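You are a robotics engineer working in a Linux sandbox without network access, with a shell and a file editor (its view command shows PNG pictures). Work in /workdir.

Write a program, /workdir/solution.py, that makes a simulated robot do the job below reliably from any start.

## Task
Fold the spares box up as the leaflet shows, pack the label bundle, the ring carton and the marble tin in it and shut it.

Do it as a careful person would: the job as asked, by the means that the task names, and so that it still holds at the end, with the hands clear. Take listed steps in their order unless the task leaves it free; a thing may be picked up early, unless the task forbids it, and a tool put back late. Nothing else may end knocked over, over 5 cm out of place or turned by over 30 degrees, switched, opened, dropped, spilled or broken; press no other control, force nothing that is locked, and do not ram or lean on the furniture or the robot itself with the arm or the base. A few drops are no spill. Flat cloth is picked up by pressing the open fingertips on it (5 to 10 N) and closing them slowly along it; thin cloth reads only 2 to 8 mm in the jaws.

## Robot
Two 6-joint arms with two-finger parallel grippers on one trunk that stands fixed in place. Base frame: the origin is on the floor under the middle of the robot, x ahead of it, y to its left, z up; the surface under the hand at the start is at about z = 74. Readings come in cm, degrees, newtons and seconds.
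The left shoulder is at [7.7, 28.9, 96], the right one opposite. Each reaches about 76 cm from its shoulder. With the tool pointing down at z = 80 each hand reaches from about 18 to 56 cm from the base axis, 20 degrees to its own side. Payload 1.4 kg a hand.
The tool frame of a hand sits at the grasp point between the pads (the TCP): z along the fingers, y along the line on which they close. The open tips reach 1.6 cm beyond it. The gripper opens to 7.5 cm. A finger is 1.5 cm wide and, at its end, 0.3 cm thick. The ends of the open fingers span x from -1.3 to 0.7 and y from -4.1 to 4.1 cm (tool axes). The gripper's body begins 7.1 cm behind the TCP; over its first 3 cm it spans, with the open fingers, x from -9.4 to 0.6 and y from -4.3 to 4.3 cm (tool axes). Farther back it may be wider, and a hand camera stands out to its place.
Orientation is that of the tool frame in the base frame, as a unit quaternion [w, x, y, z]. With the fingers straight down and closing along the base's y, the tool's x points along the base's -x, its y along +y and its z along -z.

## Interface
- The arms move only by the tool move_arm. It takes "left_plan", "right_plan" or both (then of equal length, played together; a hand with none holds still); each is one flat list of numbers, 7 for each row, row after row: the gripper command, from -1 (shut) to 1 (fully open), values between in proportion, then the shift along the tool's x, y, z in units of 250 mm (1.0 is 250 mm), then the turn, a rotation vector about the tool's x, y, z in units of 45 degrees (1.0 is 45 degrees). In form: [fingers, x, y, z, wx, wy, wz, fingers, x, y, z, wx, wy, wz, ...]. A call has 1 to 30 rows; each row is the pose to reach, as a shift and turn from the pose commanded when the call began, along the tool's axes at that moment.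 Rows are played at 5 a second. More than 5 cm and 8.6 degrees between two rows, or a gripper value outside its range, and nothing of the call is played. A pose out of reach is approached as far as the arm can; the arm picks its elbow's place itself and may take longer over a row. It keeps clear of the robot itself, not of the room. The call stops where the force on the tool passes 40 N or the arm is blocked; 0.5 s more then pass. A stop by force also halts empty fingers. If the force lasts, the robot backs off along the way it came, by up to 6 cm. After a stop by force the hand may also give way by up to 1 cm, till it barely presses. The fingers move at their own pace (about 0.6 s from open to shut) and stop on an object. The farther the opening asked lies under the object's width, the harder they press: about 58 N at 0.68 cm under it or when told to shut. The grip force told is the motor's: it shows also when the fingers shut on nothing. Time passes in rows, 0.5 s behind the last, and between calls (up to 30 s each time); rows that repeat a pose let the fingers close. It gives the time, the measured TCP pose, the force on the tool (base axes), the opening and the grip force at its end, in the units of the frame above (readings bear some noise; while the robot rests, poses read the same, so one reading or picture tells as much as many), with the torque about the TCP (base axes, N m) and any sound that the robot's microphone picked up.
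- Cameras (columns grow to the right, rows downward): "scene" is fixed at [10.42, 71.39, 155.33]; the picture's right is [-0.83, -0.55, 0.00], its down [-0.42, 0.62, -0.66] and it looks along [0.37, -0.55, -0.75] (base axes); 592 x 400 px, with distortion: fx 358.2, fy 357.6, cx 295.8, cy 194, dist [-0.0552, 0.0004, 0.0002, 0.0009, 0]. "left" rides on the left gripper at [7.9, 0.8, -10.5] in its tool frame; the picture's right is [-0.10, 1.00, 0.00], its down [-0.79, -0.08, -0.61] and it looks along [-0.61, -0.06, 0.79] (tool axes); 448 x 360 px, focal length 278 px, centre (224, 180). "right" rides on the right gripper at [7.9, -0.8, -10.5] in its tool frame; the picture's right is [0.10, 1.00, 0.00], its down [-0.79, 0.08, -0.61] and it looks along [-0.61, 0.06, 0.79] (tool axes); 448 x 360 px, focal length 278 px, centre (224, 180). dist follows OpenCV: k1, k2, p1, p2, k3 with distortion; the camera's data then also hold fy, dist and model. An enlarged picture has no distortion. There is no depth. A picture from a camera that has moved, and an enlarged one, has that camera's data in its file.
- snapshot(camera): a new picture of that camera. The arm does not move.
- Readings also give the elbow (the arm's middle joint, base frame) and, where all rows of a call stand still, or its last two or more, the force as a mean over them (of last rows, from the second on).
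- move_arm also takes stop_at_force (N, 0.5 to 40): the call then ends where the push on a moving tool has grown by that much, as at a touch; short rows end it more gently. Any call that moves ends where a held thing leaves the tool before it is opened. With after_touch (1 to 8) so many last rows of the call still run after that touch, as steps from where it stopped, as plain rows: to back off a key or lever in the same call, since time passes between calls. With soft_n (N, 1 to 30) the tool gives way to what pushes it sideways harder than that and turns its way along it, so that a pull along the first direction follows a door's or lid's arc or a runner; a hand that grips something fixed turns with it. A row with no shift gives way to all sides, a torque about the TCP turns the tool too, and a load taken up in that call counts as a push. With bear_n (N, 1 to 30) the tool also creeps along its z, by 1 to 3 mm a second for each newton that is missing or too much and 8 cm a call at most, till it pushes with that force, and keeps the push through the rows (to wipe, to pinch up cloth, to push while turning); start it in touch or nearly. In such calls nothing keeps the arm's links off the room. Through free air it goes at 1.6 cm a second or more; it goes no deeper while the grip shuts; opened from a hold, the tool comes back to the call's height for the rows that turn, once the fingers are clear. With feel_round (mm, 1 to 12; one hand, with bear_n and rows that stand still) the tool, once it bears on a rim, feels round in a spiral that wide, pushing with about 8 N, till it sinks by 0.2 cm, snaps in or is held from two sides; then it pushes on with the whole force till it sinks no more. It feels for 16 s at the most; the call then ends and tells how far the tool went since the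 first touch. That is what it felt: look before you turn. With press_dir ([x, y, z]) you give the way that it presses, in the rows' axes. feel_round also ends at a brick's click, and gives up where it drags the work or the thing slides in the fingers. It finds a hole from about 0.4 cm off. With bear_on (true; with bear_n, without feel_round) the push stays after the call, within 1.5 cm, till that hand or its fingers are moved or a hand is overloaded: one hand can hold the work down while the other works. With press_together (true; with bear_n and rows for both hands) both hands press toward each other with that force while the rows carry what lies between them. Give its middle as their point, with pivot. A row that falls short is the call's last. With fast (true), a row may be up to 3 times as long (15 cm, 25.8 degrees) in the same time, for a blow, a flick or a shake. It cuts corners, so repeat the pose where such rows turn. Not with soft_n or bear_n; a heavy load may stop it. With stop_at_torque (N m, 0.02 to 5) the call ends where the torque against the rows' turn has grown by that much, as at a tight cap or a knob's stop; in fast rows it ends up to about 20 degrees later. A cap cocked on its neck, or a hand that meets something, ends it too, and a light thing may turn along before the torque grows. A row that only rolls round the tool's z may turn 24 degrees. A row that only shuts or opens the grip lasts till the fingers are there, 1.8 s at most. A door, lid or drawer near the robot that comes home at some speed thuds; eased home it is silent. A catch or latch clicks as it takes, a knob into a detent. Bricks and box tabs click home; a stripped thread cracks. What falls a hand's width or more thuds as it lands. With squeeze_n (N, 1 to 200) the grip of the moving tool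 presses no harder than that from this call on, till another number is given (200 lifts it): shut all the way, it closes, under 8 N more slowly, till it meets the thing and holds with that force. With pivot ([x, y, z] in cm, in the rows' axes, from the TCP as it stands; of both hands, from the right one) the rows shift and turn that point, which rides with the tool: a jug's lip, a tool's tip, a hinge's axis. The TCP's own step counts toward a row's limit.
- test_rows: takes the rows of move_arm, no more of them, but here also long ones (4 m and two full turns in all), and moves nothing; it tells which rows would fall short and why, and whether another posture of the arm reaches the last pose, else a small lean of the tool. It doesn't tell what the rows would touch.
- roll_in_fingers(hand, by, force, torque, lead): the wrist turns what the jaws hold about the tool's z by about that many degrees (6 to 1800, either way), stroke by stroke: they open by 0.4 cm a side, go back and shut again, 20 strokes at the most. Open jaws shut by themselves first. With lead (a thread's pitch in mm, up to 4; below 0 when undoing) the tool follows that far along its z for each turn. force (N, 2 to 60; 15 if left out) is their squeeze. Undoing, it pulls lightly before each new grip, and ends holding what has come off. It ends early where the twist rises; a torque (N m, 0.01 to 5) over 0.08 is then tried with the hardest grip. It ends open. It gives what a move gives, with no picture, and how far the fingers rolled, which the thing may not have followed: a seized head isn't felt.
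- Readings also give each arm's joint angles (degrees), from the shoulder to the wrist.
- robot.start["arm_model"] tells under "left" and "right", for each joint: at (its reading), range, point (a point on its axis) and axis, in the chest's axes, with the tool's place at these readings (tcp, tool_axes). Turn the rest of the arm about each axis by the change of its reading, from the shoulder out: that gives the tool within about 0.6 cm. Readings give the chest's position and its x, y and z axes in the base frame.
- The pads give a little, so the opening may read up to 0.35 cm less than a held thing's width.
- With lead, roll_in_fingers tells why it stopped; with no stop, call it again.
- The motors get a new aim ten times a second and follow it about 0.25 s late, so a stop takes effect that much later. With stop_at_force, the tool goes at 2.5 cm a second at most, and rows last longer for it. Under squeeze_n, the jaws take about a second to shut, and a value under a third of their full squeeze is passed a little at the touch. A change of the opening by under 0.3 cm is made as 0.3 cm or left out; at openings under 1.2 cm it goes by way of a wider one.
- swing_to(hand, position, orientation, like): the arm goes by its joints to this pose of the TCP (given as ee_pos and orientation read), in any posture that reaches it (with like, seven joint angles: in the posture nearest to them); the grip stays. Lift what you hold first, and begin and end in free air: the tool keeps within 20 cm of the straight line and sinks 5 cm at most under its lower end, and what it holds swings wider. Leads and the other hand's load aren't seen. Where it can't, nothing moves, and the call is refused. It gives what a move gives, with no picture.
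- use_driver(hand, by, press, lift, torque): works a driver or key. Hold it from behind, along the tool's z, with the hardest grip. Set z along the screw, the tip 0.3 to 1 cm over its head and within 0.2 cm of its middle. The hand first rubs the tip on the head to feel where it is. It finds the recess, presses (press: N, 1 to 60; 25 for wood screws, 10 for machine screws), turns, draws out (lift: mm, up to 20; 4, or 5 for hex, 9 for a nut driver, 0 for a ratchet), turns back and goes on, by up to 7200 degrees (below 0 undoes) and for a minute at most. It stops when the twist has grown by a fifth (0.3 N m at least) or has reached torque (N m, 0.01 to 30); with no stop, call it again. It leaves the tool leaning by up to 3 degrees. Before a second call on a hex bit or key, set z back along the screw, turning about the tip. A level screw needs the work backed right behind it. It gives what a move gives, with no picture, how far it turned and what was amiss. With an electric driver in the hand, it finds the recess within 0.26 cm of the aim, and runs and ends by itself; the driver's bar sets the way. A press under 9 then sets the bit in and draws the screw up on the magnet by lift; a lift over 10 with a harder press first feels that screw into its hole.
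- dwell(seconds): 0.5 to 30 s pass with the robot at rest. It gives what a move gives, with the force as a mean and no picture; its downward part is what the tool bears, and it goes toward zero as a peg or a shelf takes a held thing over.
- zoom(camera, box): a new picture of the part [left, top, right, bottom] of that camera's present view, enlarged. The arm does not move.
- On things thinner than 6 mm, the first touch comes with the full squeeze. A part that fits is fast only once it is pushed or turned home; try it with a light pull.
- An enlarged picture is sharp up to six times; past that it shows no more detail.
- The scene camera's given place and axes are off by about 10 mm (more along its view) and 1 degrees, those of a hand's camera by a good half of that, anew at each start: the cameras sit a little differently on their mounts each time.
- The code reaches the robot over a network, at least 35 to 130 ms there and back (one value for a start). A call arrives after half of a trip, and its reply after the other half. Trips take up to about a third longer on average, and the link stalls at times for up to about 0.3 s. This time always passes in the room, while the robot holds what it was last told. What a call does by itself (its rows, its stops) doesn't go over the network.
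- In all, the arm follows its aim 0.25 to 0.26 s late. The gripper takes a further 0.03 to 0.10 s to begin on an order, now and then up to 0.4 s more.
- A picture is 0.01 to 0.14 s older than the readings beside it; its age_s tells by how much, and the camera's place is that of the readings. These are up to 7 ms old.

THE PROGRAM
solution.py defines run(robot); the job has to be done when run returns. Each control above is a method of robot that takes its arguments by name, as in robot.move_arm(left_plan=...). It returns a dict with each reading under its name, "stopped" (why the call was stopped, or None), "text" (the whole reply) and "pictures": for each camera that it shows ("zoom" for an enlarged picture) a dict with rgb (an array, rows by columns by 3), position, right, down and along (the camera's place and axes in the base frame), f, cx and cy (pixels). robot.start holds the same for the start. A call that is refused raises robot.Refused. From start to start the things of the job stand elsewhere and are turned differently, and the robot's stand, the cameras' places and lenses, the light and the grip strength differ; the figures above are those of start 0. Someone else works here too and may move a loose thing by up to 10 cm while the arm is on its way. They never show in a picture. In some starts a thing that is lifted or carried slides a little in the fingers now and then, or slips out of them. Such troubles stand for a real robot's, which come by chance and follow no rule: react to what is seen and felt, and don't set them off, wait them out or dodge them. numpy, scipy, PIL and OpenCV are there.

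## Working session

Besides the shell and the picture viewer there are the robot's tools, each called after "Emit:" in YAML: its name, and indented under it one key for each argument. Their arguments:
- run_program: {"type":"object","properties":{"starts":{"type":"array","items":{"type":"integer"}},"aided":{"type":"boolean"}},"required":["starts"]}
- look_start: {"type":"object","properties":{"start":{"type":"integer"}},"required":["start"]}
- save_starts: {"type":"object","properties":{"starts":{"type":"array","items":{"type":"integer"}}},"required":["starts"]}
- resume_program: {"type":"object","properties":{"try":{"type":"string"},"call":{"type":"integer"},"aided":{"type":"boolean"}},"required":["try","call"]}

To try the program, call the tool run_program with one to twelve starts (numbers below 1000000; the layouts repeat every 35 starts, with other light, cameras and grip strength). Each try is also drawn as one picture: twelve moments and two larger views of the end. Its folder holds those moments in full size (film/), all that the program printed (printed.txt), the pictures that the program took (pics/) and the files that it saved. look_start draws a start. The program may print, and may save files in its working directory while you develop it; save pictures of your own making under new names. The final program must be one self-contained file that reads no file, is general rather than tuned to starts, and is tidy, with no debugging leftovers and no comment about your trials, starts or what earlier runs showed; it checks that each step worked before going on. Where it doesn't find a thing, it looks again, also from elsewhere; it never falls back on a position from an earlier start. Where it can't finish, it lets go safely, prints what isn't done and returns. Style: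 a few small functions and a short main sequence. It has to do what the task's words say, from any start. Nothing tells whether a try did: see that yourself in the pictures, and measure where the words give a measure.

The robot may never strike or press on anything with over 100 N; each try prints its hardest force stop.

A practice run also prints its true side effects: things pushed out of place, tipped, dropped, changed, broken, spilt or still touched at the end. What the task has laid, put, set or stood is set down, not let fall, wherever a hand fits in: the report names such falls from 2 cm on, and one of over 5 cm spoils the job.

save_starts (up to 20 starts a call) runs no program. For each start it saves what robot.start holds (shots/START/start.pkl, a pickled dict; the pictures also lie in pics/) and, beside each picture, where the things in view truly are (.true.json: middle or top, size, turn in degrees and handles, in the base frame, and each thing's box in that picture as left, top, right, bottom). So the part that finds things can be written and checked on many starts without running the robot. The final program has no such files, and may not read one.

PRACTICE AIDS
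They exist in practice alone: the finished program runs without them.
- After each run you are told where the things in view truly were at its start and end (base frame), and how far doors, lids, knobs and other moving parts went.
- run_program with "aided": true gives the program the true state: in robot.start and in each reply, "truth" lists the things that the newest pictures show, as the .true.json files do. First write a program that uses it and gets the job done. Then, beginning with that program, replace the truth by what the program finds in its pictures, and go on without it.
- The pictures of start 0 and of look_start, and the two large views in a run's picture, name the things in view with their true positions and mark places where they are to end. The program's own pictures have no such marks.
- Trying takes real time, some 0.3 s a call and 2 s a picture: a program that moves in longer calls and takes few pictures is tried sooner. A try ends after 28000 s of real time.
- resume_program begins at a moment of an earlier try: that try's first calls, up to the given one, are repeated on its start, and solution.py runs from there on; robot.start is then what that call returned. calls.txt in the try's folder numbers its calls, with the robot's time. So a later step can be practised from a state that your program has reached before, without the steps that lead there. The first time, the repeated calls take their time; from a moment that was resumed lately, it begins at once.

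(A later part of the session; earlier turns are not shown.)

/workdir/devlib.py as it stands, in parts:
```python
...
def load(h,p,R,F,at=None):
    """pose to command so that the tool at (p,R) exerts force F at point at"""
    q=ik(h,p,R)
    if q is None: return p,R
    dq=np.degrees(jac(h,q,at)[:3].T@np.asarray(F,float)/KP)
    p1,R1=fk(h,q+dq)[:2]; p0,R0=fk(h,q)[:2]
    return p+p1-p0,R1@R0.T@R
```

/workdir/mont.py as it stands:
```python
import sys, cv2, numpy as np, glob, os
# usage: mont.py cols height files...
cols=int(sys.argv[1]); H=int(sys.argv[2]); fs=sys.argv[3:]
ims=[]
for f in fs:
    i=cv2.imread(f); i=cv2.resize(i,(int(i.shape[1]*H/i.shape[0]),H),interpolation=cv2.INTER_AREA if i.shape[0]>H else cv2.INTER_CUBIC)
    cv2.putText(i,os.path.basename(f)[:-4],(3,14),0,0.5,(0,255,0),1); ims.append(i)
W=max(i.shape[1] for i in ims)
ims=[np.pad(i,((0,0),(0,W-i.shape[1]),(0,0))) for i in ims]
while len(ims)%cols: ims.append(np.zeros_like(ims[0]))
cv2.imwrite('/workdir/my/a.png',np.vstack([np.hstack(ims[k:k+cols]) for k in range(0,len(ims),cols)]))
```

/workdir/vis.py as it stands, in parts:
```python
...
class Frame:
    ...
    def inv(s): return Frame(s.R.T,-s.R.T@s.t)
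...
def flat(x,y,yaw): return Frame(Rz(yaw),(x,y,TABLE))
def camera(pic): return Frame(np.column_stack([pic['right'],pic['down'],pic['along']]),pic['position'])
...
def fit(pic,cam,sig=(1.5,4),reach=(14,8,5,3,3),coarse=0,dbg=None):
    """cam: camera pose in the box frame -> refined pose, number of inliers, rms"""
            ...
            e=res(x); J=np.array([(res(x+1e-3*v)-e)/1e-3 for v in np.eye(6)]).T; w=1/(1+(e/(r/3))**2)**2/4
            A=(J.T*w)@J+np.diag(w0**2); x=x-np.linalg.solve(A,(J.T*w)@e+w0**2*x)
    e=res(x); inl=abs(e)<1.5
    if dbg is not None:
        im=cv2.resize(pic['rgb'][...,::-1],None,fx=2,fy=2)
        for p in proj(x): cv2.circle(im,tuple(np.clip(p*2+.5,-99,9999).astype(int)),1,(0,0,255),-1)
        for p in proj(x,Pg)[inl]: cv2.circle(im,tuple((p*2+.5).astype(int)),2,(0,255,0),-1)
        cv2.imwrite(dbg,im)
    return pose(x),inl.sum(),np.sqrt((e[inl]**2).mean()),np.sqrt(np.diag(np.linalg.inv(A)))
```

Emit:
run_program:
  starts: [17,13,14]
  aided: true

```text
start 17: the program ran to its end; ended at 124 s after 92 calls; force stops 0; side effects: none; picture: runs/031_start17/film.png
truly, at the start (base frame, cm): spares box middle [37.7, 15.2, 74.1], turned -9.0 degrees; label bundle middle [38.2, -11.5, 74.9], turned -142.0 degrees; spares box inside top [37.8, 15.3, 74.3], turned -9.0 degrees; ring carton middle [27.7, -28.0, 75.0], turned -120.0 degrees; marble tin middle [27.5, -10.7, 75.0], turned -42.0 degrees; spares box back wall middle [39.4, 25.6, 74.1], turned to 0.0 degrees (shut 90.0, open 0.0); spares box left side middle [25.1, 17.2, 74.1], turned to 0.0 degrees (shut 90.0, open 0.0); spares box front wall middle [36.1, 4.7, 74.1], turned to -0.0 degrees (shut 90.0, open 0.0); spares box left back ear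 middle [26.7, 27.5, 74.1], turned to 0.0 degrees (shut 90.0, open 0.0); spares box wall top middle [35.6, 1.8, 74.1], turned to -0.0 degrees (shut 90.0, open 0.0); spares box right side middle [50.4, 13.2, 74.1], turned to 0.0 degrees (shut 90.0, open 0.0); spares box left front ear middle [23.4, 6.8, 74.1], turned to -0.0 degrees (shut 90.0, open 0.0); spares box inner wall middle [35.1, -1.1, 74.1], turned to 0.0 degrees (shut 90.0, open 0.0); spares box right back ear middle [52.0, 23.6, 74.1], turned to 0.0 degrees (shut 90.0, open 0.0); spares box right front ear middle [48.7, 2.8, 74.1], turned to -0.0 degrees (shut 90.0, open 0.0); spares box lid middle [40.9, 35.6, 74.1], turned to 0.0 degrees (shut 90.0, open 0.0)
truly, at the end (base frame, cm): spares box middle [37.7, 15.2, 74.1], turned -9.0 degrees; label bundle middle [38.2, -11.5, 74.9], turned -142.0 degrees; spares box inside top [37.8, 15.3, 74.3], turned -9.0 degrees; ring carton middle [27.7, -28.0, 75.0], turned -120.0 degrees; marble tin middle [27.5, -10.7, 75.0], turned -42.0 degrees; spares box inner wall middle [35.1, -1.1, 74.1], turned to 0.0 degrees (shut 90.0, open 0.0); spares box wall top middle [35.6, 1.8, 74.1], turned to -0.0 degrees (shut 90.0, open 0.0); spares box front wall middle [36.1, 4.7, 74.1], turned to -0.0 degrees (shut 90.0, open 0.0); spares box left front ear middle [23.4, 6.8, 74.1], turned to -0.0 degrees (shut 90.0, open 0.0); filling nozzle middle [33.4, 53.0, 76.5], turned -90.0 degrees; spares box left lid wing middle [29.4, 37.7, 74.1], turned to 0.0 degrees (shut 90.0, open 0.0); spares box right front ear middle [48.7, 2.8, 74.1], turned to -0.0 degrees (shut 90.0, open 0.0); spares box lid flap middle [42.4, 45.0, 74.1], turned to -0.0 degrees (shut 90.0, open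 0.0); spares box left side middle [25.1, 17.2, 74.1], turned to 0.0 degrees (shut 90.0, open 0.0); valve rack middle [40.4, 61.5, 74.8], turned -90.0 degrees; spares box lid middle [40.9, 35.6, 74.1], turned to 0.0 degrees (shut 90.0, open 0.0)
truly, parts that move: spares box back wall turns from 90 (shut) to 0 (open) degrees: 0 at the start, 0 to 0 on the way, 0 at the end; spares box left side turns from 90 (shut) to 0 (open) degrees: 0 at the start, 0 to 0 on the way, 0 at the end; spares box front wall turns from 90 (shut) to 0 (open) degrees: -0 at the start, -0 to -0 on the way, -0 at the end; spares box left back ear turns from 90 (shut) to 0 (open) degrees: 0 at the start, 0 to 0 on the way, 0 at the end; spares box wall top turns from 90 (shut) to 0 (open) degrees: -0 at the start, -0 to -0 on the way, -0 at the end; spares box right side turns from 90 (shut) to 0 (open) degrees: 0 at the start, 0 to 0 on the way, 0 at the end; spares box left front ear turns from 90 (shut) to 0 (open) degrees: -0 at the start, -0 to -0 on the way, -0 at the end; spares box inner wall turns from 90 (shut) to 0 (open) degrees: 0 at the start, 0 to 0 on the way, 0 at the end

start 13: the program ran to its end; ended at 134 s after 92 calls; force stops 0; side effects: none; picture: runs/031_start13/film.png
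truly, at the start (base frame, cm): spares box middle [38.7, 3.5, 74.1], turned 2.0 degrees; label bundle middle [53.8, -29.9, 74.9], turned -55.0 degrees; spares box inside top [38.7, 3.7, 74.3], turned 2.0 degrees; ring carton middle [40.6, -26.4, 75.0], turned 0.0 degrees; marble tin middle [29.0, -20.8, 75.0], turned -78.0 degrees; spares box left side middle [25.9, 3.0, 74.1], turned to 0.0 degrees (shut 90.0, open 0.0); spares box left back ear middle [25.6, 13.5, 74.1], turned to 0.0 degrees (shut 90.0, open 0.0); spares box left front ear middle [26.3, -7.5, 74.1], turned to -0.0 degrees (shut 90.0, open 0.0); spares box back wall middle [38.3, 14.1, 74.1], turned to -0.0 degrees (shut 90.0, open 0.0); spares box front wall middle [39.1, -7.1, 74.1], turned to -0.0 degrees (shut 90.0, open 0.0); spares box wall top middle [39.3, -10.1, 74.1], turned to -0.0 degrees (shut 90.0, open 0.0); spindle gear middle [38.9, -38.5, 77.5], turned -90.0 degrees; spares box left lid wing middle [26.2, 24.0, 74.1], turned to 0.0 degrees (shut 90.0, open 0.0); spares box inner wall middle [39.4, -13.0, 74.1], turned to -0.0 degrees (shut 90.0, open 0.0); spares box lid middle [38.0, 24.1, 74.1], turned to 0.0 degrees (shut 90.0, open 0.0); big gear middle [29.4, -46.5, 77.0], turned -90.0 degrees
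truly, at the end (base frame, cm): spares box middle [38.7, 3.5, 74.1], turned 2.0 degrees; label bundle middle [53.8, -29.9, 74.9], turned -55.0 degrees; spares box inside top [38.7, 3.7, 74.3], turned 2.0 degrees; ring carton middle [40.6, -26.4, 75.0], turned 0.0 degrees; marble tin middle [29.0, -20.8, 75.0], turned -78.0 degrees; spares box inner wall middle [39.4, -13.0, 74.1], turned to -0.0 degrees (shut 90.0, open 0.0); spares box wall top middle [39.3, -10.1, 74.1], turned to -0.0 degrees (shut 90.0, open 0.0); spares box right front ear middle [51.9, -6.5, 74.1], turned to -0.0 degrees (shut 90.0, open 0.0); spares box front wall middle [39.1, -7.1, 74.1], turned to -0.0 degrees (shut 90.0, open 0.0); spares box right side middle [51.5, 4.0, 74.1], turned to 0.0 degrees (shut 90.0, open 0.0); spares box left front ear middle [26.3, -7.5, 74.1], turned to -0.0 degrees (shut 90.0, open 0.0); filling nozzle middle [33.4, 53.0, 76.5], turned -90.0 degrees; check valve middle [34.4, 61.5, 75.6], turned -90.0 degrees; filling nozzle middle [40.9, 53.0, 76.5], turned -90.0 degrees; spares box left side middle [25.9, 3.0, 74.1], turned to 0.0 degrees (shut 90.0, open 0.0); spindle gear middle [47.4, -38.5, 77.5], turned -90.0 degrees
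truly, parts that move: spares box left side turns from 90 (shut) to 0 (open) degrees: 0 at the start, 0 to 0 on the way, 0 at the end; spares box left back ear turns from 90 (shut) to 0 (open) degrees: 0 at the start, 0 to 0 on the way, 0 at the end; spares box left front ear turns from 90 (shut) to 0 (open) degrees: -0 at the start, -0 to -0 on the way, -0 at the end; spares box back wall turns from 90 (shut) to 0 (open) degrees: -0 at the start, -0 to -0 on the way, -0 at the end; spares box front wall turns from 90 (shut) to 0 (open) degrees: -0 at the start, -0 to -0 on the way, -0 at the end; spares box wall top turns from 90 (shut) to 0 (open) degrees: -0 at the start, -0 to -0 on the way, -0 at the end; spares box left lid wing turns from 90 (shut) to 0 (open) degrees: 0 at the start, 0 to 0 on the way, 0 at the end; spares box inner wall turns from 90 (shut) to 0 (open) degrees: -0 at the start, -0 to -0 on the way, -0 at the end

start 14: the program ran to its end; ended at 116 s after 92 calls; force stops 0; side effects: none; picture: runs/031_start14/film.png
truly, at the start (base frame, cm): spares box middle [43.5, 12.6, 74.1], turned -3.0 degrees; label bundle middle [59.5, -14.6, 74.9], turned 75.0 degrees; spares box inside top [43.5, 12.8, 74.3], turned -3.0 degrees; ring carton middle [45.4, -14.7, 75.0], turned 28.0 degrees; marble tin middle [40.1, -25.0, 75.0], turned -162.0 degrees; spares box left side middle [30.7, 13.3, 74.1], turned to 0.0 degrees (shut 90.0, open 0.0); spares box left back ear middle [31.3, 23.8, 74.1], turned to 0.0 degrees (shut 90.0, open 0.0); spares box left front ear middle [30.1, 2.8, 74.1], turned to -0.0 degrees (shut 90.0, open 0.0); spares box back wall middle [44.1, 23.2, 74.1], turned to -0.0 degrees (shut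 90.0, open 0.0); big gear middle [39.4, -36.5, 77.0], turned -90.0 degrees; spares box front wall middle [42.9, 2.0, 74.1], turned to -0.0 degrees (shut 90.0, open 0.0); spares box wall top middle [42.7, -0.9, 74.1], turned to -0.0 degrees (shut 90.0, open 0.0); spares box left lid wing middle [33.0, 34.2, 74.1], turned to 0.0 degrees (shut 90.0, open 0.0); gear guard middle [40.4, -61.0, 75.2], turned -90.0 degrees; spares box inner wall middle [42.5, -3.9, 74.1], turned to -0.0 degrees (shut 90.0, open 0.0); spares box lid middle [44.7, 33.2, 74.1], turned to 0.0 degrees (shut 90.0, open 0.0)
truly, at the end (base frame, cm): spares box middle [43.5, 12.6, 74.1], turned -3.0 degrees; label bundle middle [59.5, -14.6, 74.9], turned 75.0 degrees; spares box inside top [43.5, 12.8, 74.3], turned -3.0 degrees; ring carton middle [45.4, -14.7, 75.0], turned 28.0 degrees; spares box left front ear middle [30.1, 2.8, 74.1], turned to -0.0 degrees (shut 90.0, open 0.0); spares box left side middle [30.7, 13.3, 74.1], turned to 0.0 degrees (shut 90.0, open 0.0); spares box front wall middle [42.9, 2.0, 74.1], turned to -0.0 degrees (shut 90.0, open 0.0); spares box wall top middle [42.7, -0.9, 74.1], turned to -0.0 degrees (shut 90.0, open 0.0); spares box inner wall middle [42.5, -3.9, 74.1], turned to -0.0 degrees (shut 90.0, open 0.0); spares box left back ear middle [31.3, 23.8, 74.1], turned to 0.0 degrees (shut 90.0, open 0.0); spares box back wall middle [44.1, 23.2, 74.1], turned to -0.0 degrees (shut 90.0, open 0.0); spares box right front ear middle [55.6, 1.4, 74.1], turned to -0.0 degrees (shut 90.0, open 0.0); spares box right side middle [56.3, 11.9, 74.1], turned to 0.0 degrees (shut 90.0, open 0.0); spares box left lid wing middle [33.0, 34.2, 74.1], turned to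 0.0 degrees (shut 90.0, open 0.0); spares box right back ear middle [56.9, 22.3, 74.1], turned to 0.0 degrees (shut 90.0, open 0.0); spares box lid middle [44.7, 33.2, 74.1], turned to 0.0 degrees (shut 90.0, open 0.0)
truly, parts that move: spares box left side turns from 90 (shut) to 0 (open) degrees: 0 at the start, 0 to 0 on the way, 0 at the end; spares box left back ear turns from 90 (shut) to 0 (open) degrees: 0 at the start, 0 to 0 on the way, 0 at the end; spares box left front ear turns from 90 (shut) to 0 (open) degrees: -0 at the start, -0 to -0 on the way, -0 at the end; spares box back wall turns from 90 (shut) to 0 (open) degrees: -0 at the start, -0 to -0 on the way, -0 at the end; spares box front wall turns from 90 (shut) to 0 (open) degrees: -0 at the start, -0 to -0 on the way, -0 at the end; spares box wall top turns from 90 (shut) to 0 (open) degrees: -0 at the start, -0 to -0 on the way, -0 at the end; spares box left lid wing turns from 90 (shut) to 0 (open) degrees: 0 at the start, 0 to 0 on the way, 0 at the end; spares box inner wall turns from 90 (shut) to 0 (open) degrees: -0 at the start, -0 to -0 on the way, -0 at the end
```

```bash
cd /workdir; ls runs | tail -3
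```

```text
031_start13
031_start14
031_start17
```

```bash
cd /workdir; cat > t2.py <<'EOF'
from vis import *; import pickle,sys,kin
from scipy.optimize import least_squares
np.set_printoptions(precision=1,suppress=True,linewidth=200)
res={}
for n in (17,13,14):
    D=pickle.load(open(f'runs/031_start{n}/cal.pkl','rb')); T=flat(*D['B'][0][:2],D['B'][1])
    for i,o in enumerate(D['out']):
        if 'zoom' in o: cv2.imwrite(f'tmp/z{n}{o["h"]}.png',o['zoom']['rgb'][...,::-1]); continue
        pic=o['pic']; c,k,r,sd=fit(pic,T.inv@camera(pic),coarse=9,sig=(2,5),dbg=f'tmp/g{n}_{i:02d}.png'); C=T@c
        H=Frame(o['pose'][1],o['pose'][0]); M=H.inv@camera(pic)
        res.setdefault((n,o['h']),[]).append(dict(C=C,H=H,M=M,k=k,r=r,sd=sd,q=kin.ik(o['h'],H.t,H.R),cmd=o['cmd'],i=i))
pickle.dump(res,open('tmp/res.pkl','wb'))
for (n,h),L in res.items():
    if n!=13: continue
    print(n,h)
    for o in L:
        E=o['C']@o['M'].inv; print(o['i'],o['k'],'%.2f'%o['r'],o['sd'][:3].max().round(1),o['q'].round(),E.t-o['H'].t,np.degrees(Rot.from_matrix(o['H'].R.T@E.R).as_rotvec()))
EOF
python3 t2.py; python3 mont.py 2 260 tmp/z*.png
```

```text
13 left
0 139 0.49 0.3 [ 25.   1. 123.  44. 102.  92.] [-0.5 -1.1  1.1] [ 4.1 -3.6  1.5]
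1 127 0.28 0.5 [53. 34. 80. 60. 98. -3.] [ 0.1 -0.3  1.3] [-3.2 -4.8  2.3]
2 112 0.31 0.7 [ 26.  15. 107.  49.  98.  40.] [ 0.2 -0.8  0.9] [-0.7 -5.2  1.7]
4 110 0.32 0.4 [ 22.   6. 121.  31.  87.  47.] [-0.1 -0.4  1. ] [ 0.1 -5.   2.6]
5 149 0.25 0.3 [ 25.  15. 108.  45.  64. -61.] [0.4 0.3 0.7] [-5.6  0.8  3.8]
6 117 0.19 0.4 [ 51.  -0. 127.  30.  81. -42.] [ 0.1 -0.2  1.2] [-5.7 -1.8  3.2]
7 257 0.40 0.1 [-11.   4. 121.  52.  72. -52.] [-0.2  0.9  0.4] [-5.4 -0.1  3.9]
8 101 0.39 0.7 [20. 38. 78. 56. 80.  4.] [ 0.  -0.3  0.7] [-3.7 -3.6  2.5]
9 104 0.27 0.6 [ 36.  20. 102.  34. 102.  54.] [-0.6 -0.8  1. ] [ 0.9 -5.6  1.4]
10 230 0.48 0.2 [  9.  -2. 127.  42.  90. -49.] [-0.   0.1  1.2] [-5.9 -1.   2.4]
11 128 0.33 0.5 [  28.    3.  127.   41.   64. -101.] [ 0.6 -0.3  1. ] [-3.5  4.4  3.7]
12 100 0.19 0.5 [ 63.  38.  76.  54. 106.   3.] [-0.7 -0.5  1.9] [-2.6 -4.7  1.7]
13 93 0.30 1.1 [ 34.  38.  87.  52. 113.  82.] [ 0.3 -1.1  0.4] [ 2.3 -4.7  0.3]
14 141 0.37 0.3 [ 22.  25. 100.  49.  69. -11.] [0.  0.1 0.3] [-4.5 -3.3  4.2]
15 117 0.33 0.4 [  8.  58.  46.  76.  61. -48.] [-0.   0.3  0.2] [-5.3  0.5  4.2]
16 111 0.32 0.4 [ 17.  33.  82.  58.  80. -11.] [ 0.2 -0.   0.5] [-4.1 -3.2  3. ]
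17 152 0.48 0.2 [ 23.  -9. 148.  15.  86.  77.] [-0.6 -0.4  1. ] [ 3.3 -4.8  2.3]
18 109 0.29 0.3 [13. 28. 99. 37. 77. -8.] [0.  0.  0.6] [-3.7 -3.4  3.1]
19 126 0.41 0.4 [ 57.  22. 100.  39. 108.  11.] [-0.6 -0.3  1.7] [-1.6 -5.1  1.8]
20 130 0.27 0.4 [ 41.  32.  79.  63.  80. -42.] [ 0.2 -0.4  0.8] [-6.  -1.5  3.1]
21 99 0.21 0.9 [32. 31. 87. 53. 86.  4.] [ 0.4 -0.2  0.5] [-2.5 -4.2  3.5]
22 73 0.35 0.9 [ 31.  31.  87.  49.  64. -98.] [ 0.4 -0.7 -0.8] [-5.8  1.1  4.3]
13 right
23 79 0.45 1.1 [ 47.  40.  83.  41. 100.  49.] [ 0.7 -2.6 -0.3] [ 5.1  3.  -0.6]
24 99 0.28 0.4 [ 37.  14. 111.  42.  95.  89.] [ 1.1 -1.5 -1.1] [ 6.7 -2.   0.2]
25 99 0.40 0.8 [ 43.  23. 101.  32. 105.  44.] [ 1.4 -1.7 -1.2] [ 4.4  2.7 -1.2]
27 150 0.51 0.2 [ 36.  37.  75.  66.  93. -46.] [ 0.2 -0.3 -0.5] [-2.6  4.5  0.2]
28 184 0.36 0.1 [ 36.   7. 127.  30.  77. -53.] [-0.  -0.4 -1.2] [-3.4  4.2  1.6]
29 162 0.37 0.3 [16. 31. 92. 52. 61. -6.] [ 0.6 -0.1 -0.6] [1.2 4.4 2.7]
30 164 0.37 0.3 [ 44.  36.  76.  55.  70. -50.] [ 0.4 -0.9 -1. ] [-3.4  4.5  2.4]
31 168 0.50 0.1 [ 30.  13. 128.  24.  80. -44.] [ 0.2 -0.6 -1. ] [-3.1  4.5  1.1]
32 223 0.40 0.1 [ 29.  16. 121.  23.  70.  -6.] [ 0.8 -0.6 -1. ] [0.7 5.3 1.9]
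33 181 0.29 0.2 [ 31.  16. 104.  52.  81.  -1.] [ 0.8 -0.8 -0.9] [1.3 4.7 1.4]
34 54 0.47 0.5 [ 47.  31. 101.  27.  73. -40.] [ 3.6 -1.2 -0.1] [0.5 6.6 6.1]
35 110 0.39 0.5 [54. 39. 84. 26. 91.  0.] [ 1.1 -1.4 -1.4] [1.5 5.5 0.3]
36 114 0.36 0.7 [ 26.   7. 126.  24.  77.  49.] [ 0.8 -1.1 -1.6] [5.1 1.7 1.1]
37 181 0.40 0.2 [ 30.  19. 106.  57.  64. -19.] [ 0.7 -0.5 -0.7] [0.1 4.2 2.9]
38 203 0.29 0.1 [ 29.  19. 109.  34.  72. -47.] [ 0.2 -0.2 -1. ] [-3.4  4.5  2. ]
39 105 0.42 0.6 [13. 52. 71. 48. 63. -2.] [ 0.6 -0.1 -1.1] [1.3 3.9 2. ]
40 10 0.47 1.6 [ 62.  53.  48.  76.  89. -94.] [ 2.3  0.7 -1.7] [0.9 5.6 2.6]
41 21 0.46 1.5 [ 55.  35.  88.  47.  75. -83.] [ 1.7  0.3 -2.1] [-2.6  4.8  5.7]
42 187 0.36 0.1 [44. 23. 98. 45. 86. -3.] [ 0.9 -0.9 -1. ] [1.  5.5 0.5]
43 99 0.35 1.0 [ 48.  37.  79.  47. 106.  54.] [ 1.7 -1.6 -0.9] [ 5.6  2.3 -1. ]
44 192 0.35 0.2 [ 25.  52.  50.  78.  64. -17.] [ 0.5 -0.2 -0.7] [0.3 5.  2.8]
45 42 0.72 0.3 [ 24.  45.  76.  61.  74. -91.] [-1.2 -0.   0.6] [ 1.4 -4.5 -6.6]
```

View /workdir/my/a.png

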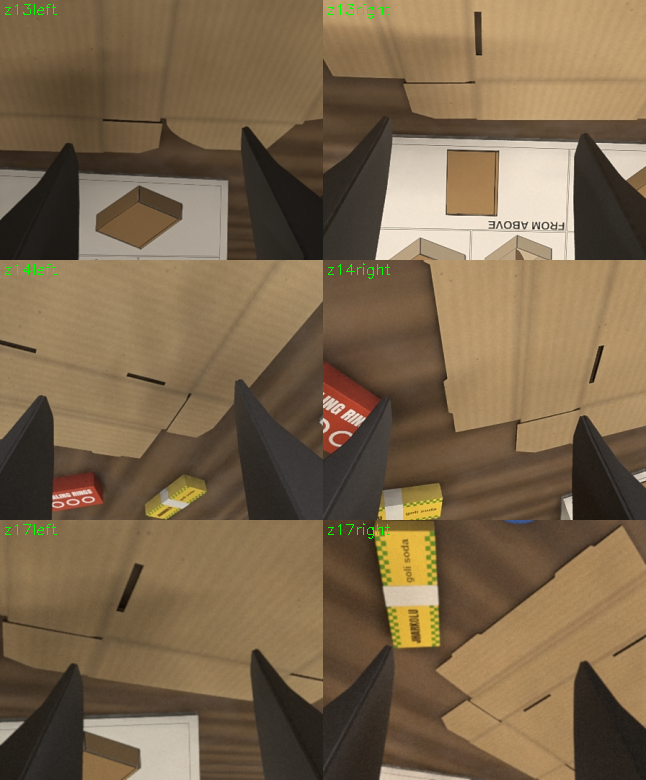

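```bash
cd /workdir; sed -i 's/return pose(x),inl.sum(),np.sqrt((e\[inl\]\*\*2).mean()),np.sqrt(np.diag(np.linalg.inv(A)))/return pose(x),inl.sum(),np.sqrt((e[inl]**2).mean()),A-np.diag(w0**2)*.99/' vis.py
sed -i 's/c,k,r,sd=fit(pic,T.inv/c,k,r,A=fit(pic,T.inv/; s/sd=sd,/A=A,T=T,/; s/if n!=13: continue/continue/' t2.py; python3 t2.py
cat > t3.py <<'EOF'
from vis import *; import pickle,sys,kin
from scipy.optimize import least_squares
np.set_printoptions(precision=2,suppress=True,linewidth=200)
res=pickle.load(open('tmp/res.pkl','rb'))
def grav(h,q):
    p,R,ax,pt=kin.fk(h,q); m=[((pt[1]+pt[2])/2,1.0,2),((pt[2]+pt[3])/2,1.0,3),(pt[3]*.5+pt[4]*.5,.5,4),(pt[4],.3,5),(p+R@[-3,0,-10],.8,6)]
    return np.array([sum(ax[j]@np.cross((c-pt[j])/100,[0,0,-9.8*w]) for c,w,k in m if k>j) for j in range(6)])
for mode in (0,1,2,3):
  print('mode',mode)
  for (n,h),L in res.items():
    L=[o for o in L if o['k']>85]
    for o in L:
        o['g']=grav(h,o['q']); o['W']=np.linalg.cholesky(np.linalg.inv(np.linalg.inv(o['A']*4)+np.diag([.05**2]*3+[.1**2]*3))).T
        qc=kin.ik(h,*o['cmd']); o['dir']=np.sign(qc-o['q'])
    def pred(x,o):
        q=o['q']+x[:6]
        if mode>=1: q=q+x[12:18]*o['g']
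        if mode==2: q=q+x[18:24]*np.sign(o['g'])
        if mode==3: q=q+x[18:24]*o['dir']
        p,R=kin.fk(h,q)[:2]; return Frame(R,p)@o['M']@Frame(Rot.from_rotvec(np.radians(x[9:12])).as_matrix(),x[6:9])
    def err(x,o):
        P=o['T'].inv@pred(x,o); C=o['T'].inv@o['C']; return np.r_[P.t-C.t,np.degrees(Rot.from_matrix(P.R@C.R.T).as_rotvec())]
    f=lambda x:np.concatenate([o['W']@err(x,o) for o in L]+[x/np.repeat([3,.6,.6,.5,.5],[6,3,3,6,6])])
    s=least_squares(f,np.zeros(24),loss='soft_l1'); x=s.x
    tip=np.array([(pred(x,o)@o['M'].inv)(0,0,1.6)-(o['C']@o['M'].inv)(0,0,1.6) for o in L if o['k']>130])
    print(n,h[0],len(L),'chi %.2f'%np.sqrt((s.fun**2).mean()),'tip',tip.std(0),'dq',x[:6],'m',x[6:12],x[12:18] if mode==1 else '',x[18:] if mode>1 else '')
EOF
python3 t3.py
```

```text
mode 0
17 l 16 chi 1.52 tip [0.1  0.06 0.05] dq [-1.11 -0.47  1.56 -1.79 -2.17 -0.28] m [-0.09  0.08 -0.5  -0.44 -0.03  0.04]  
17 r 16 chi 4.24 tip [0.08 0.07 0.13] dq [ 0.02  0.64  0.25 -0.82 -0.52 -2.8 ] m [-0.06  0.18  0.25 -0.58  0.28  0.09]  
13 l 21 chi 2.59 tip [0.16 0.09 0.11] dq [ 2.25 -1.07  2.94 -5.85  3.67 -0.32] m [-0.17  0.36 -1.55 -0.62  0.64  0.54]  
13 r 17 chi 3.51 tip [0.15 0.34 0.32] dq [-0.98  3.2  -3.35  5.46  1.46 -0.65] m [-0.16  0.42  1.03 -0.09  0.11  0.21]  
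14 l 20 chi 1.62 tip [0.06 0.15 0.1 ] dq [-0.81 -0.01  0.67 -0.77 -1.08  3.3 ] m [ 0.81  0.28  0.65 -0.4   0.41  0.01]  
14 r 19 chi 2.00 tip [0.15 0.22 0.15] dq [-0.01  1.13 -1.47  2.42  2.07 -1.76] m [-0.01 -0.62  0.95  0.01  0.11  0.04]  
mode 1
17 l 16 chi 1.42 tip [0.07 0.07 0.05] dq [-1.12 -1.23  1.83 -1.59 -2.11 -0.27] m [-0.06 -0.07 -0.36 -0.43 -0.13 -0.07] [-0.    0.06 -0.08  1.18  0.49 -0.02] 
17 r 16 chi 4.21 tip [0.09 0.1  0.12] dq [-0.05  0.24 -0.1  -0.85 -0.63 -2.81] m [-0.05  0.1   0.34 -0.45  0.26  0.09] [-0.    0.02  0.07  0.63  0.35  0.36] 
13 l 21 chi 2.19 tip [0.16 0.07 0.07] dq [ 2.36 -2.48  4.15 -5.49  3.68 -0.24] m [-0.05  0.28 -1.36 -0.61  0.61  0.51] [-0.    0.13 -0.22 -0.2   0.57  0.05] 
13 r 17 chi 3.00 tip [0.09 0.32 0.17] dq [-1.04  5.45 -5.26  5.52  1.7  -0.65] m [-0.07  0.29  0.86 -0.15  0.3   0.3 ] [-0.   -0.21  0.23  1.13  0.06  0.03] 
14 l 20 chi 1.53 tip [0.04 0.17 0.1 ] dq [-0.78 -0.24  0.31 -0.59 -1.03  3.35] m [ 0.83  0.14  0.73 -0.41  0.37  0.  ] [-0.    0.01  0.04  0.61  0.25  0.05] 
14 r 19 chi 1.94 tip [0.14 0.2  0.15] dq [-0.02  1.14 -0.62  2.39  2.1  -1.75] m [-0.   -0.65  0.96 -0.02  0.14  0.03] [ 0.    0.   -0.19  0.58 -0.23  0.15] 
mode 2
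17 l 16 chi 1.37 tip [0.07 0.06 0.05] dq [-1.13 -1.28  1.8  -1.4  -2.12 -0.29] m [-0.07 -0.13 -0.29 -0.49 -0.12 -0.04]  [ 0.   -0.03  0.04  0.07  0.15 -0.02]
17 r 16 chi 4.19 tip [0.08 0.08 0.12] dq [-0.02  0.3  -0.14 -0.76 -0.67 -2.75] m [-0.07  0.1   0.33 -0.51  0.26  0.09]  [ 0.    0.01 -0.    0.12  0.11  0.14]
13 l 21 chi 2.11 tip [0.17 0.09 0.07] dq [ 2.39 -2.36  4.03 -5.02  3.76 -0.2 ] m [-0.02  0.33 -1.39 -0.64  0.61  0.51]  [-0.   -0.05  0.07 -0.58 -0.21  0.02]
13 r 17 chi 2.99 tip [0.09 0.32 0.17] dq [-1.04  5.49 -5.31  5.46  1.72 -0.64] m [-0.05  0.33  0.82 -0.14  0.29  0.29]  [-0.    0.07 -0.07  0.03 -0.08 -0.03]
14 l 20 chi 1.53 tip [0.04 0.16 0.1 ] dq [-0.78 -0.25  0.27 -0.53 -1.03  3.35] m [ 0.83  0.12  0.75 -0.43  0.38  0.  ]  [ 0.   -0.01  0.01  0.05  0.01  0.02]
14 r 19 chi 1.93 tip [0.14 0.2  0.16] dq [-0.    1.14 -0.55  2.32  2.1  -1.73] m [-0.01 -0.65  0.95 -0.03  0.12  0.03]  [-0.    0.03 -0.02  0.12  0.    0.03]
mode 3
17 l 16 chi 1.18 tip [0.05 0.08 0.08] dq [-1.13 -1.22  1.94 -1.38 -2.12 -0.38] m [-0.11 -0.09 -0.35 -0.43 -0.18 -0.1 ]  [-0.1  -0.06 -0.04 -0.19 -0.11 -0.24]
17 r 16 chi 3.94 tip [0.08 0.09 0.1 ] dq [ 0.01 -0.33  0.05 -0.48 -0.54 -2.66] m [-0.11  0.05  0.39 -0.55  0.21  0.07]  [-0.06 -0.15  0.08 -0.1  -0.06 -0.3 ]
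13 l 21 chi 2.11 tip [0.17 0.1  0.09] dq [ 2.38 -2.8   4.12 -5.51  3.8  -0.13] m [ 0.01  0.28 -1.33 -0.66  0.49  0.43]  [-0.14 -0.05  0.07  0.03 -0.04 -0.08]
13 r 17 chi 3.02 tip [0.09 0.32 0.15] dq [-0.98  5.78 -5.57  5.2   1.93 -0.52] m [-0.05  0.35  0.75 -0.26  0.47  0.44]  [-0.19 -0.11 -0.06  0.14 -0.07 -0.12]
14 l 20 chi 1.39 tip [0.05 0.18 0.1 ] dq [-0.7  -0.39  0.19 -0.6  -0.97  3.44] m [ 0.83  0.08  0.75 -0.35  0.32 -0.03]  [-0.12 -0.03 -0.02 -0.06  0.07 -0.05]
14 r 19 chi 1.86 tip [0.14 0.21 0.16] dq [-0.03  1.16 -0.23  2.23  2.11 -1.72] m [ 0.01 -0.58  0.87 -0.09  0.11  0.02]  [-0.14 -0.04  0.02  0.06 -0.09 -0.05]
```

```bash
cd /workdir; cat > t4.py <<'EOF'
import pickle,kin,numpy as np
from scipy.spatial.transform import Rotation as Rot
np.set_printoptions(precision=2,suppress=True,linewidth=200)
exec(open('t3.py').read().split('res=pickle')[1].split('\n',1)[1].split('for mode')[0])
for n in (17,13,14):
  D=pickle.load(open(f'runs/031_start{n}/cal.pkl','rb'))
  for h in ('left','right'):
    L=[o for o in D['out'] if o['h']==h and 'cmd' in o]; E=[];S=[];G=[];V=[]
    for a,b in zip(L,L[1:]):
        (p0,R0),(p1,R1)=a['cmd'],b['cmd']; rv=Rot.from_matrix(R0.T@R1).as_rotvec()
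        Q=np.array([kin.ik(h,p0+(p1-p0)*t,R0@Rot.from_rotvec(rv*t).as_matrix()) for t in np.linspace(0,1,30)])
        q=kin.ik(h,*b['pose']); E.append(q-Q[-1]); G.append(grav(h,q))
        dz=np.array([.5,1.4,.6,1,1,1]); y=kin.ik(h,*a['pose'])
        for c in Q: y=np.clip(y,c-dz,c+dz)
        S.append((y-Q[-1])/dz)
    E,S,G=map(np.array,(E,S,G)); o=[]
    for j in range(6):
        A=np.c_[S[:,j],np.ones(len(S)),G[:,j],S[:,j]*abs(G[:,j])][:,:(4 if j in(1,2,3) else 2)]; c=np.linalg.lstsq(A,E[:,j],rcond=None)[0]; o.append(f'{c} {np.std(A@c-E[:,j]):.2f}')
    print(n,h[0],' | '.join(o))
print(np.c_[E[:,1],S[:,1],G[:,1],E[:,2],S[:,2],G[:,2],E[:,3],S[:,3],G[:,3],E[:,0],S[:,0]])
EOF
python3 t4.py
```

```text
17 l [ 0.14 -0.06] 0.17 | [ 1.2  -0.63  0.07 -0.02] 0.30 | [-1.03  0.78 -0.11  0.37] 0.30 | [ 0.89 -0.08  0.34 -0.12] 0.28 | [0.81 0.01] 0.17 | [ 0.86 -0.06] 0.27
17 r [0.17 0.  ] 0.20 | [ 0.17 -0.24  0.04  0.12] 0.25 | [0.56 0.04 0.02 0.05] 0.38 | [ 0.77  0.03 -0.25 -0.2 ] 0.33 | [ 0.67 -0.  ] 0.14 | [0.91 0.05] 0.20
13 l [0.22 0.01] 0.17 | [ 0.34  0.45 -0.04  0.09] 0.25 | [ 1.71  1.4  -0.24 -0.17] 0.23 | [ 0.8  -0.25  0.86 -0.33] 0.28 | [ 0.74 -0.  ] 0.21 | [ 1.   -0.06] 0.21
13 r [ 0.27 -0.07] 0.13 | [0.5  0.03 0.02 0.09] 0.23 | [ 0.95 -1.82  0.38 -0.04] 0.28 | [0.72 0.06 0.25 0.35] 0.27 | [0.79 0.04] 0.14 | [0.9  0.07] 0.16
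14 l [0.17 0.06] 0.21 | [ 0.31 -0.4   0.06  0.12] 0.22 | [-1.07 -0.48  0.1   0.38] 0.47 | [ 0.58  0.02 -0.51  0.74] 0.32 | [0.79 0.02] 0.16 | [ 0.86 -0.01] 0.26
14 r [0.16 0.02] 0.17 | [-0.18  1.02 -0.09  0.15] 0.25 | [-1.78 -0.24  0.08  0.5 ] 0.49 | [ 0.76 -0.18  0.27 -0.1 ] 0.34 | [0.88 0.16] 0.20 | [0.81 0.02] 0.19
[[ 0.97  1.    4.54 -0.75 -1.    5.02 -0.57 -1.    0.36  0.29  1.  ]
 [-1.14 -1.    8.74  1.04  1.    5.1  -0.34  0.68  0.43 -0.19 -1.  ]
 [-0.21 -0.44  8.83  0.59  1.    5.13 -0.64 -1.    0.16 -0.1  -1.  ]
 [-0.8  -0.69  9.1  -1.07 -1.    5.38  1.05  1.    0.63  0.33  1.  ]
 [ 1.24  1.    6.71 -0.71 -1.    5.12 -0.92 -1.    0.35 -0.36 -1.  ]
 [-1.6  -1.   11.51  1.25  1.    5.48 -0.88 -1.    0.31 -0.04  1.  ]
 [ 1.47  0.89 10.48  0.15  0.84  5.25 -1.2  -1.    0.14  0.06 -1.  ]
 [ 1.47  1.    9.21 -0.08 -1.    5.24  0.43  1.    0.45  0.29  1.  ]
 [ 1.06  0.78  9.28 -0.61 -1.    5.32 -0.61 -1.    0.37 -0.01 -1.  ]
 [ 1.66  1.    5.84 -0.58 -1.    4.86  0.33  1.    0.38  0.58  1.  ]
 [-0.72 -1.   10.09  0.24  1.    5.57 -0.61 -1.    0.63 -0.17 -1.  ]
 [ 1.24  0.96  8.94 -0.31 -1.    4.6   0.62  1.    0.32 -0.23  1.  ]
 [-1.2  -1.    9.75  0.86  1.    4.86 -0.9  -1.    0.1   0.04 -1.  ]
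 [ 1.33  1.    9.28 -0.38 -1.    4.8  -0.48 -0.87 -0.04  0.07  1.  ]
 [-2.16 -1.   12.71  2.77  1.    5.41 -1.61 -1.    0.24 -0.24 -1.  ]
 [ 1.34  1.    8.4  -0.84 -1.    5.36  0.67  0.52  0.38  0.18  1.  ]
 [-1.21 -1.    9.79  1.28  1.    5.29 -0.85 -1.    0.31 -0.24 -1.  ]
 [-1.22 -1.   10.12  1.05  1.    5.37 -0.64 -0.97  0.25  0.13  1.  ]
 [ 1.21  1.    7.16 -0.64 -1.    4.67  1.23  1.    0.37  0.22  1.  ]
 [-0.22  0.08  7.4   0.97  1.    5.04 -0.96 -1.    0.08 -0.25 -1.  ]
 [-0.59 -1.    9.12  0.34  0.61  5.15  0.64  1.    0.63 -0.04 -1.  ]]
```

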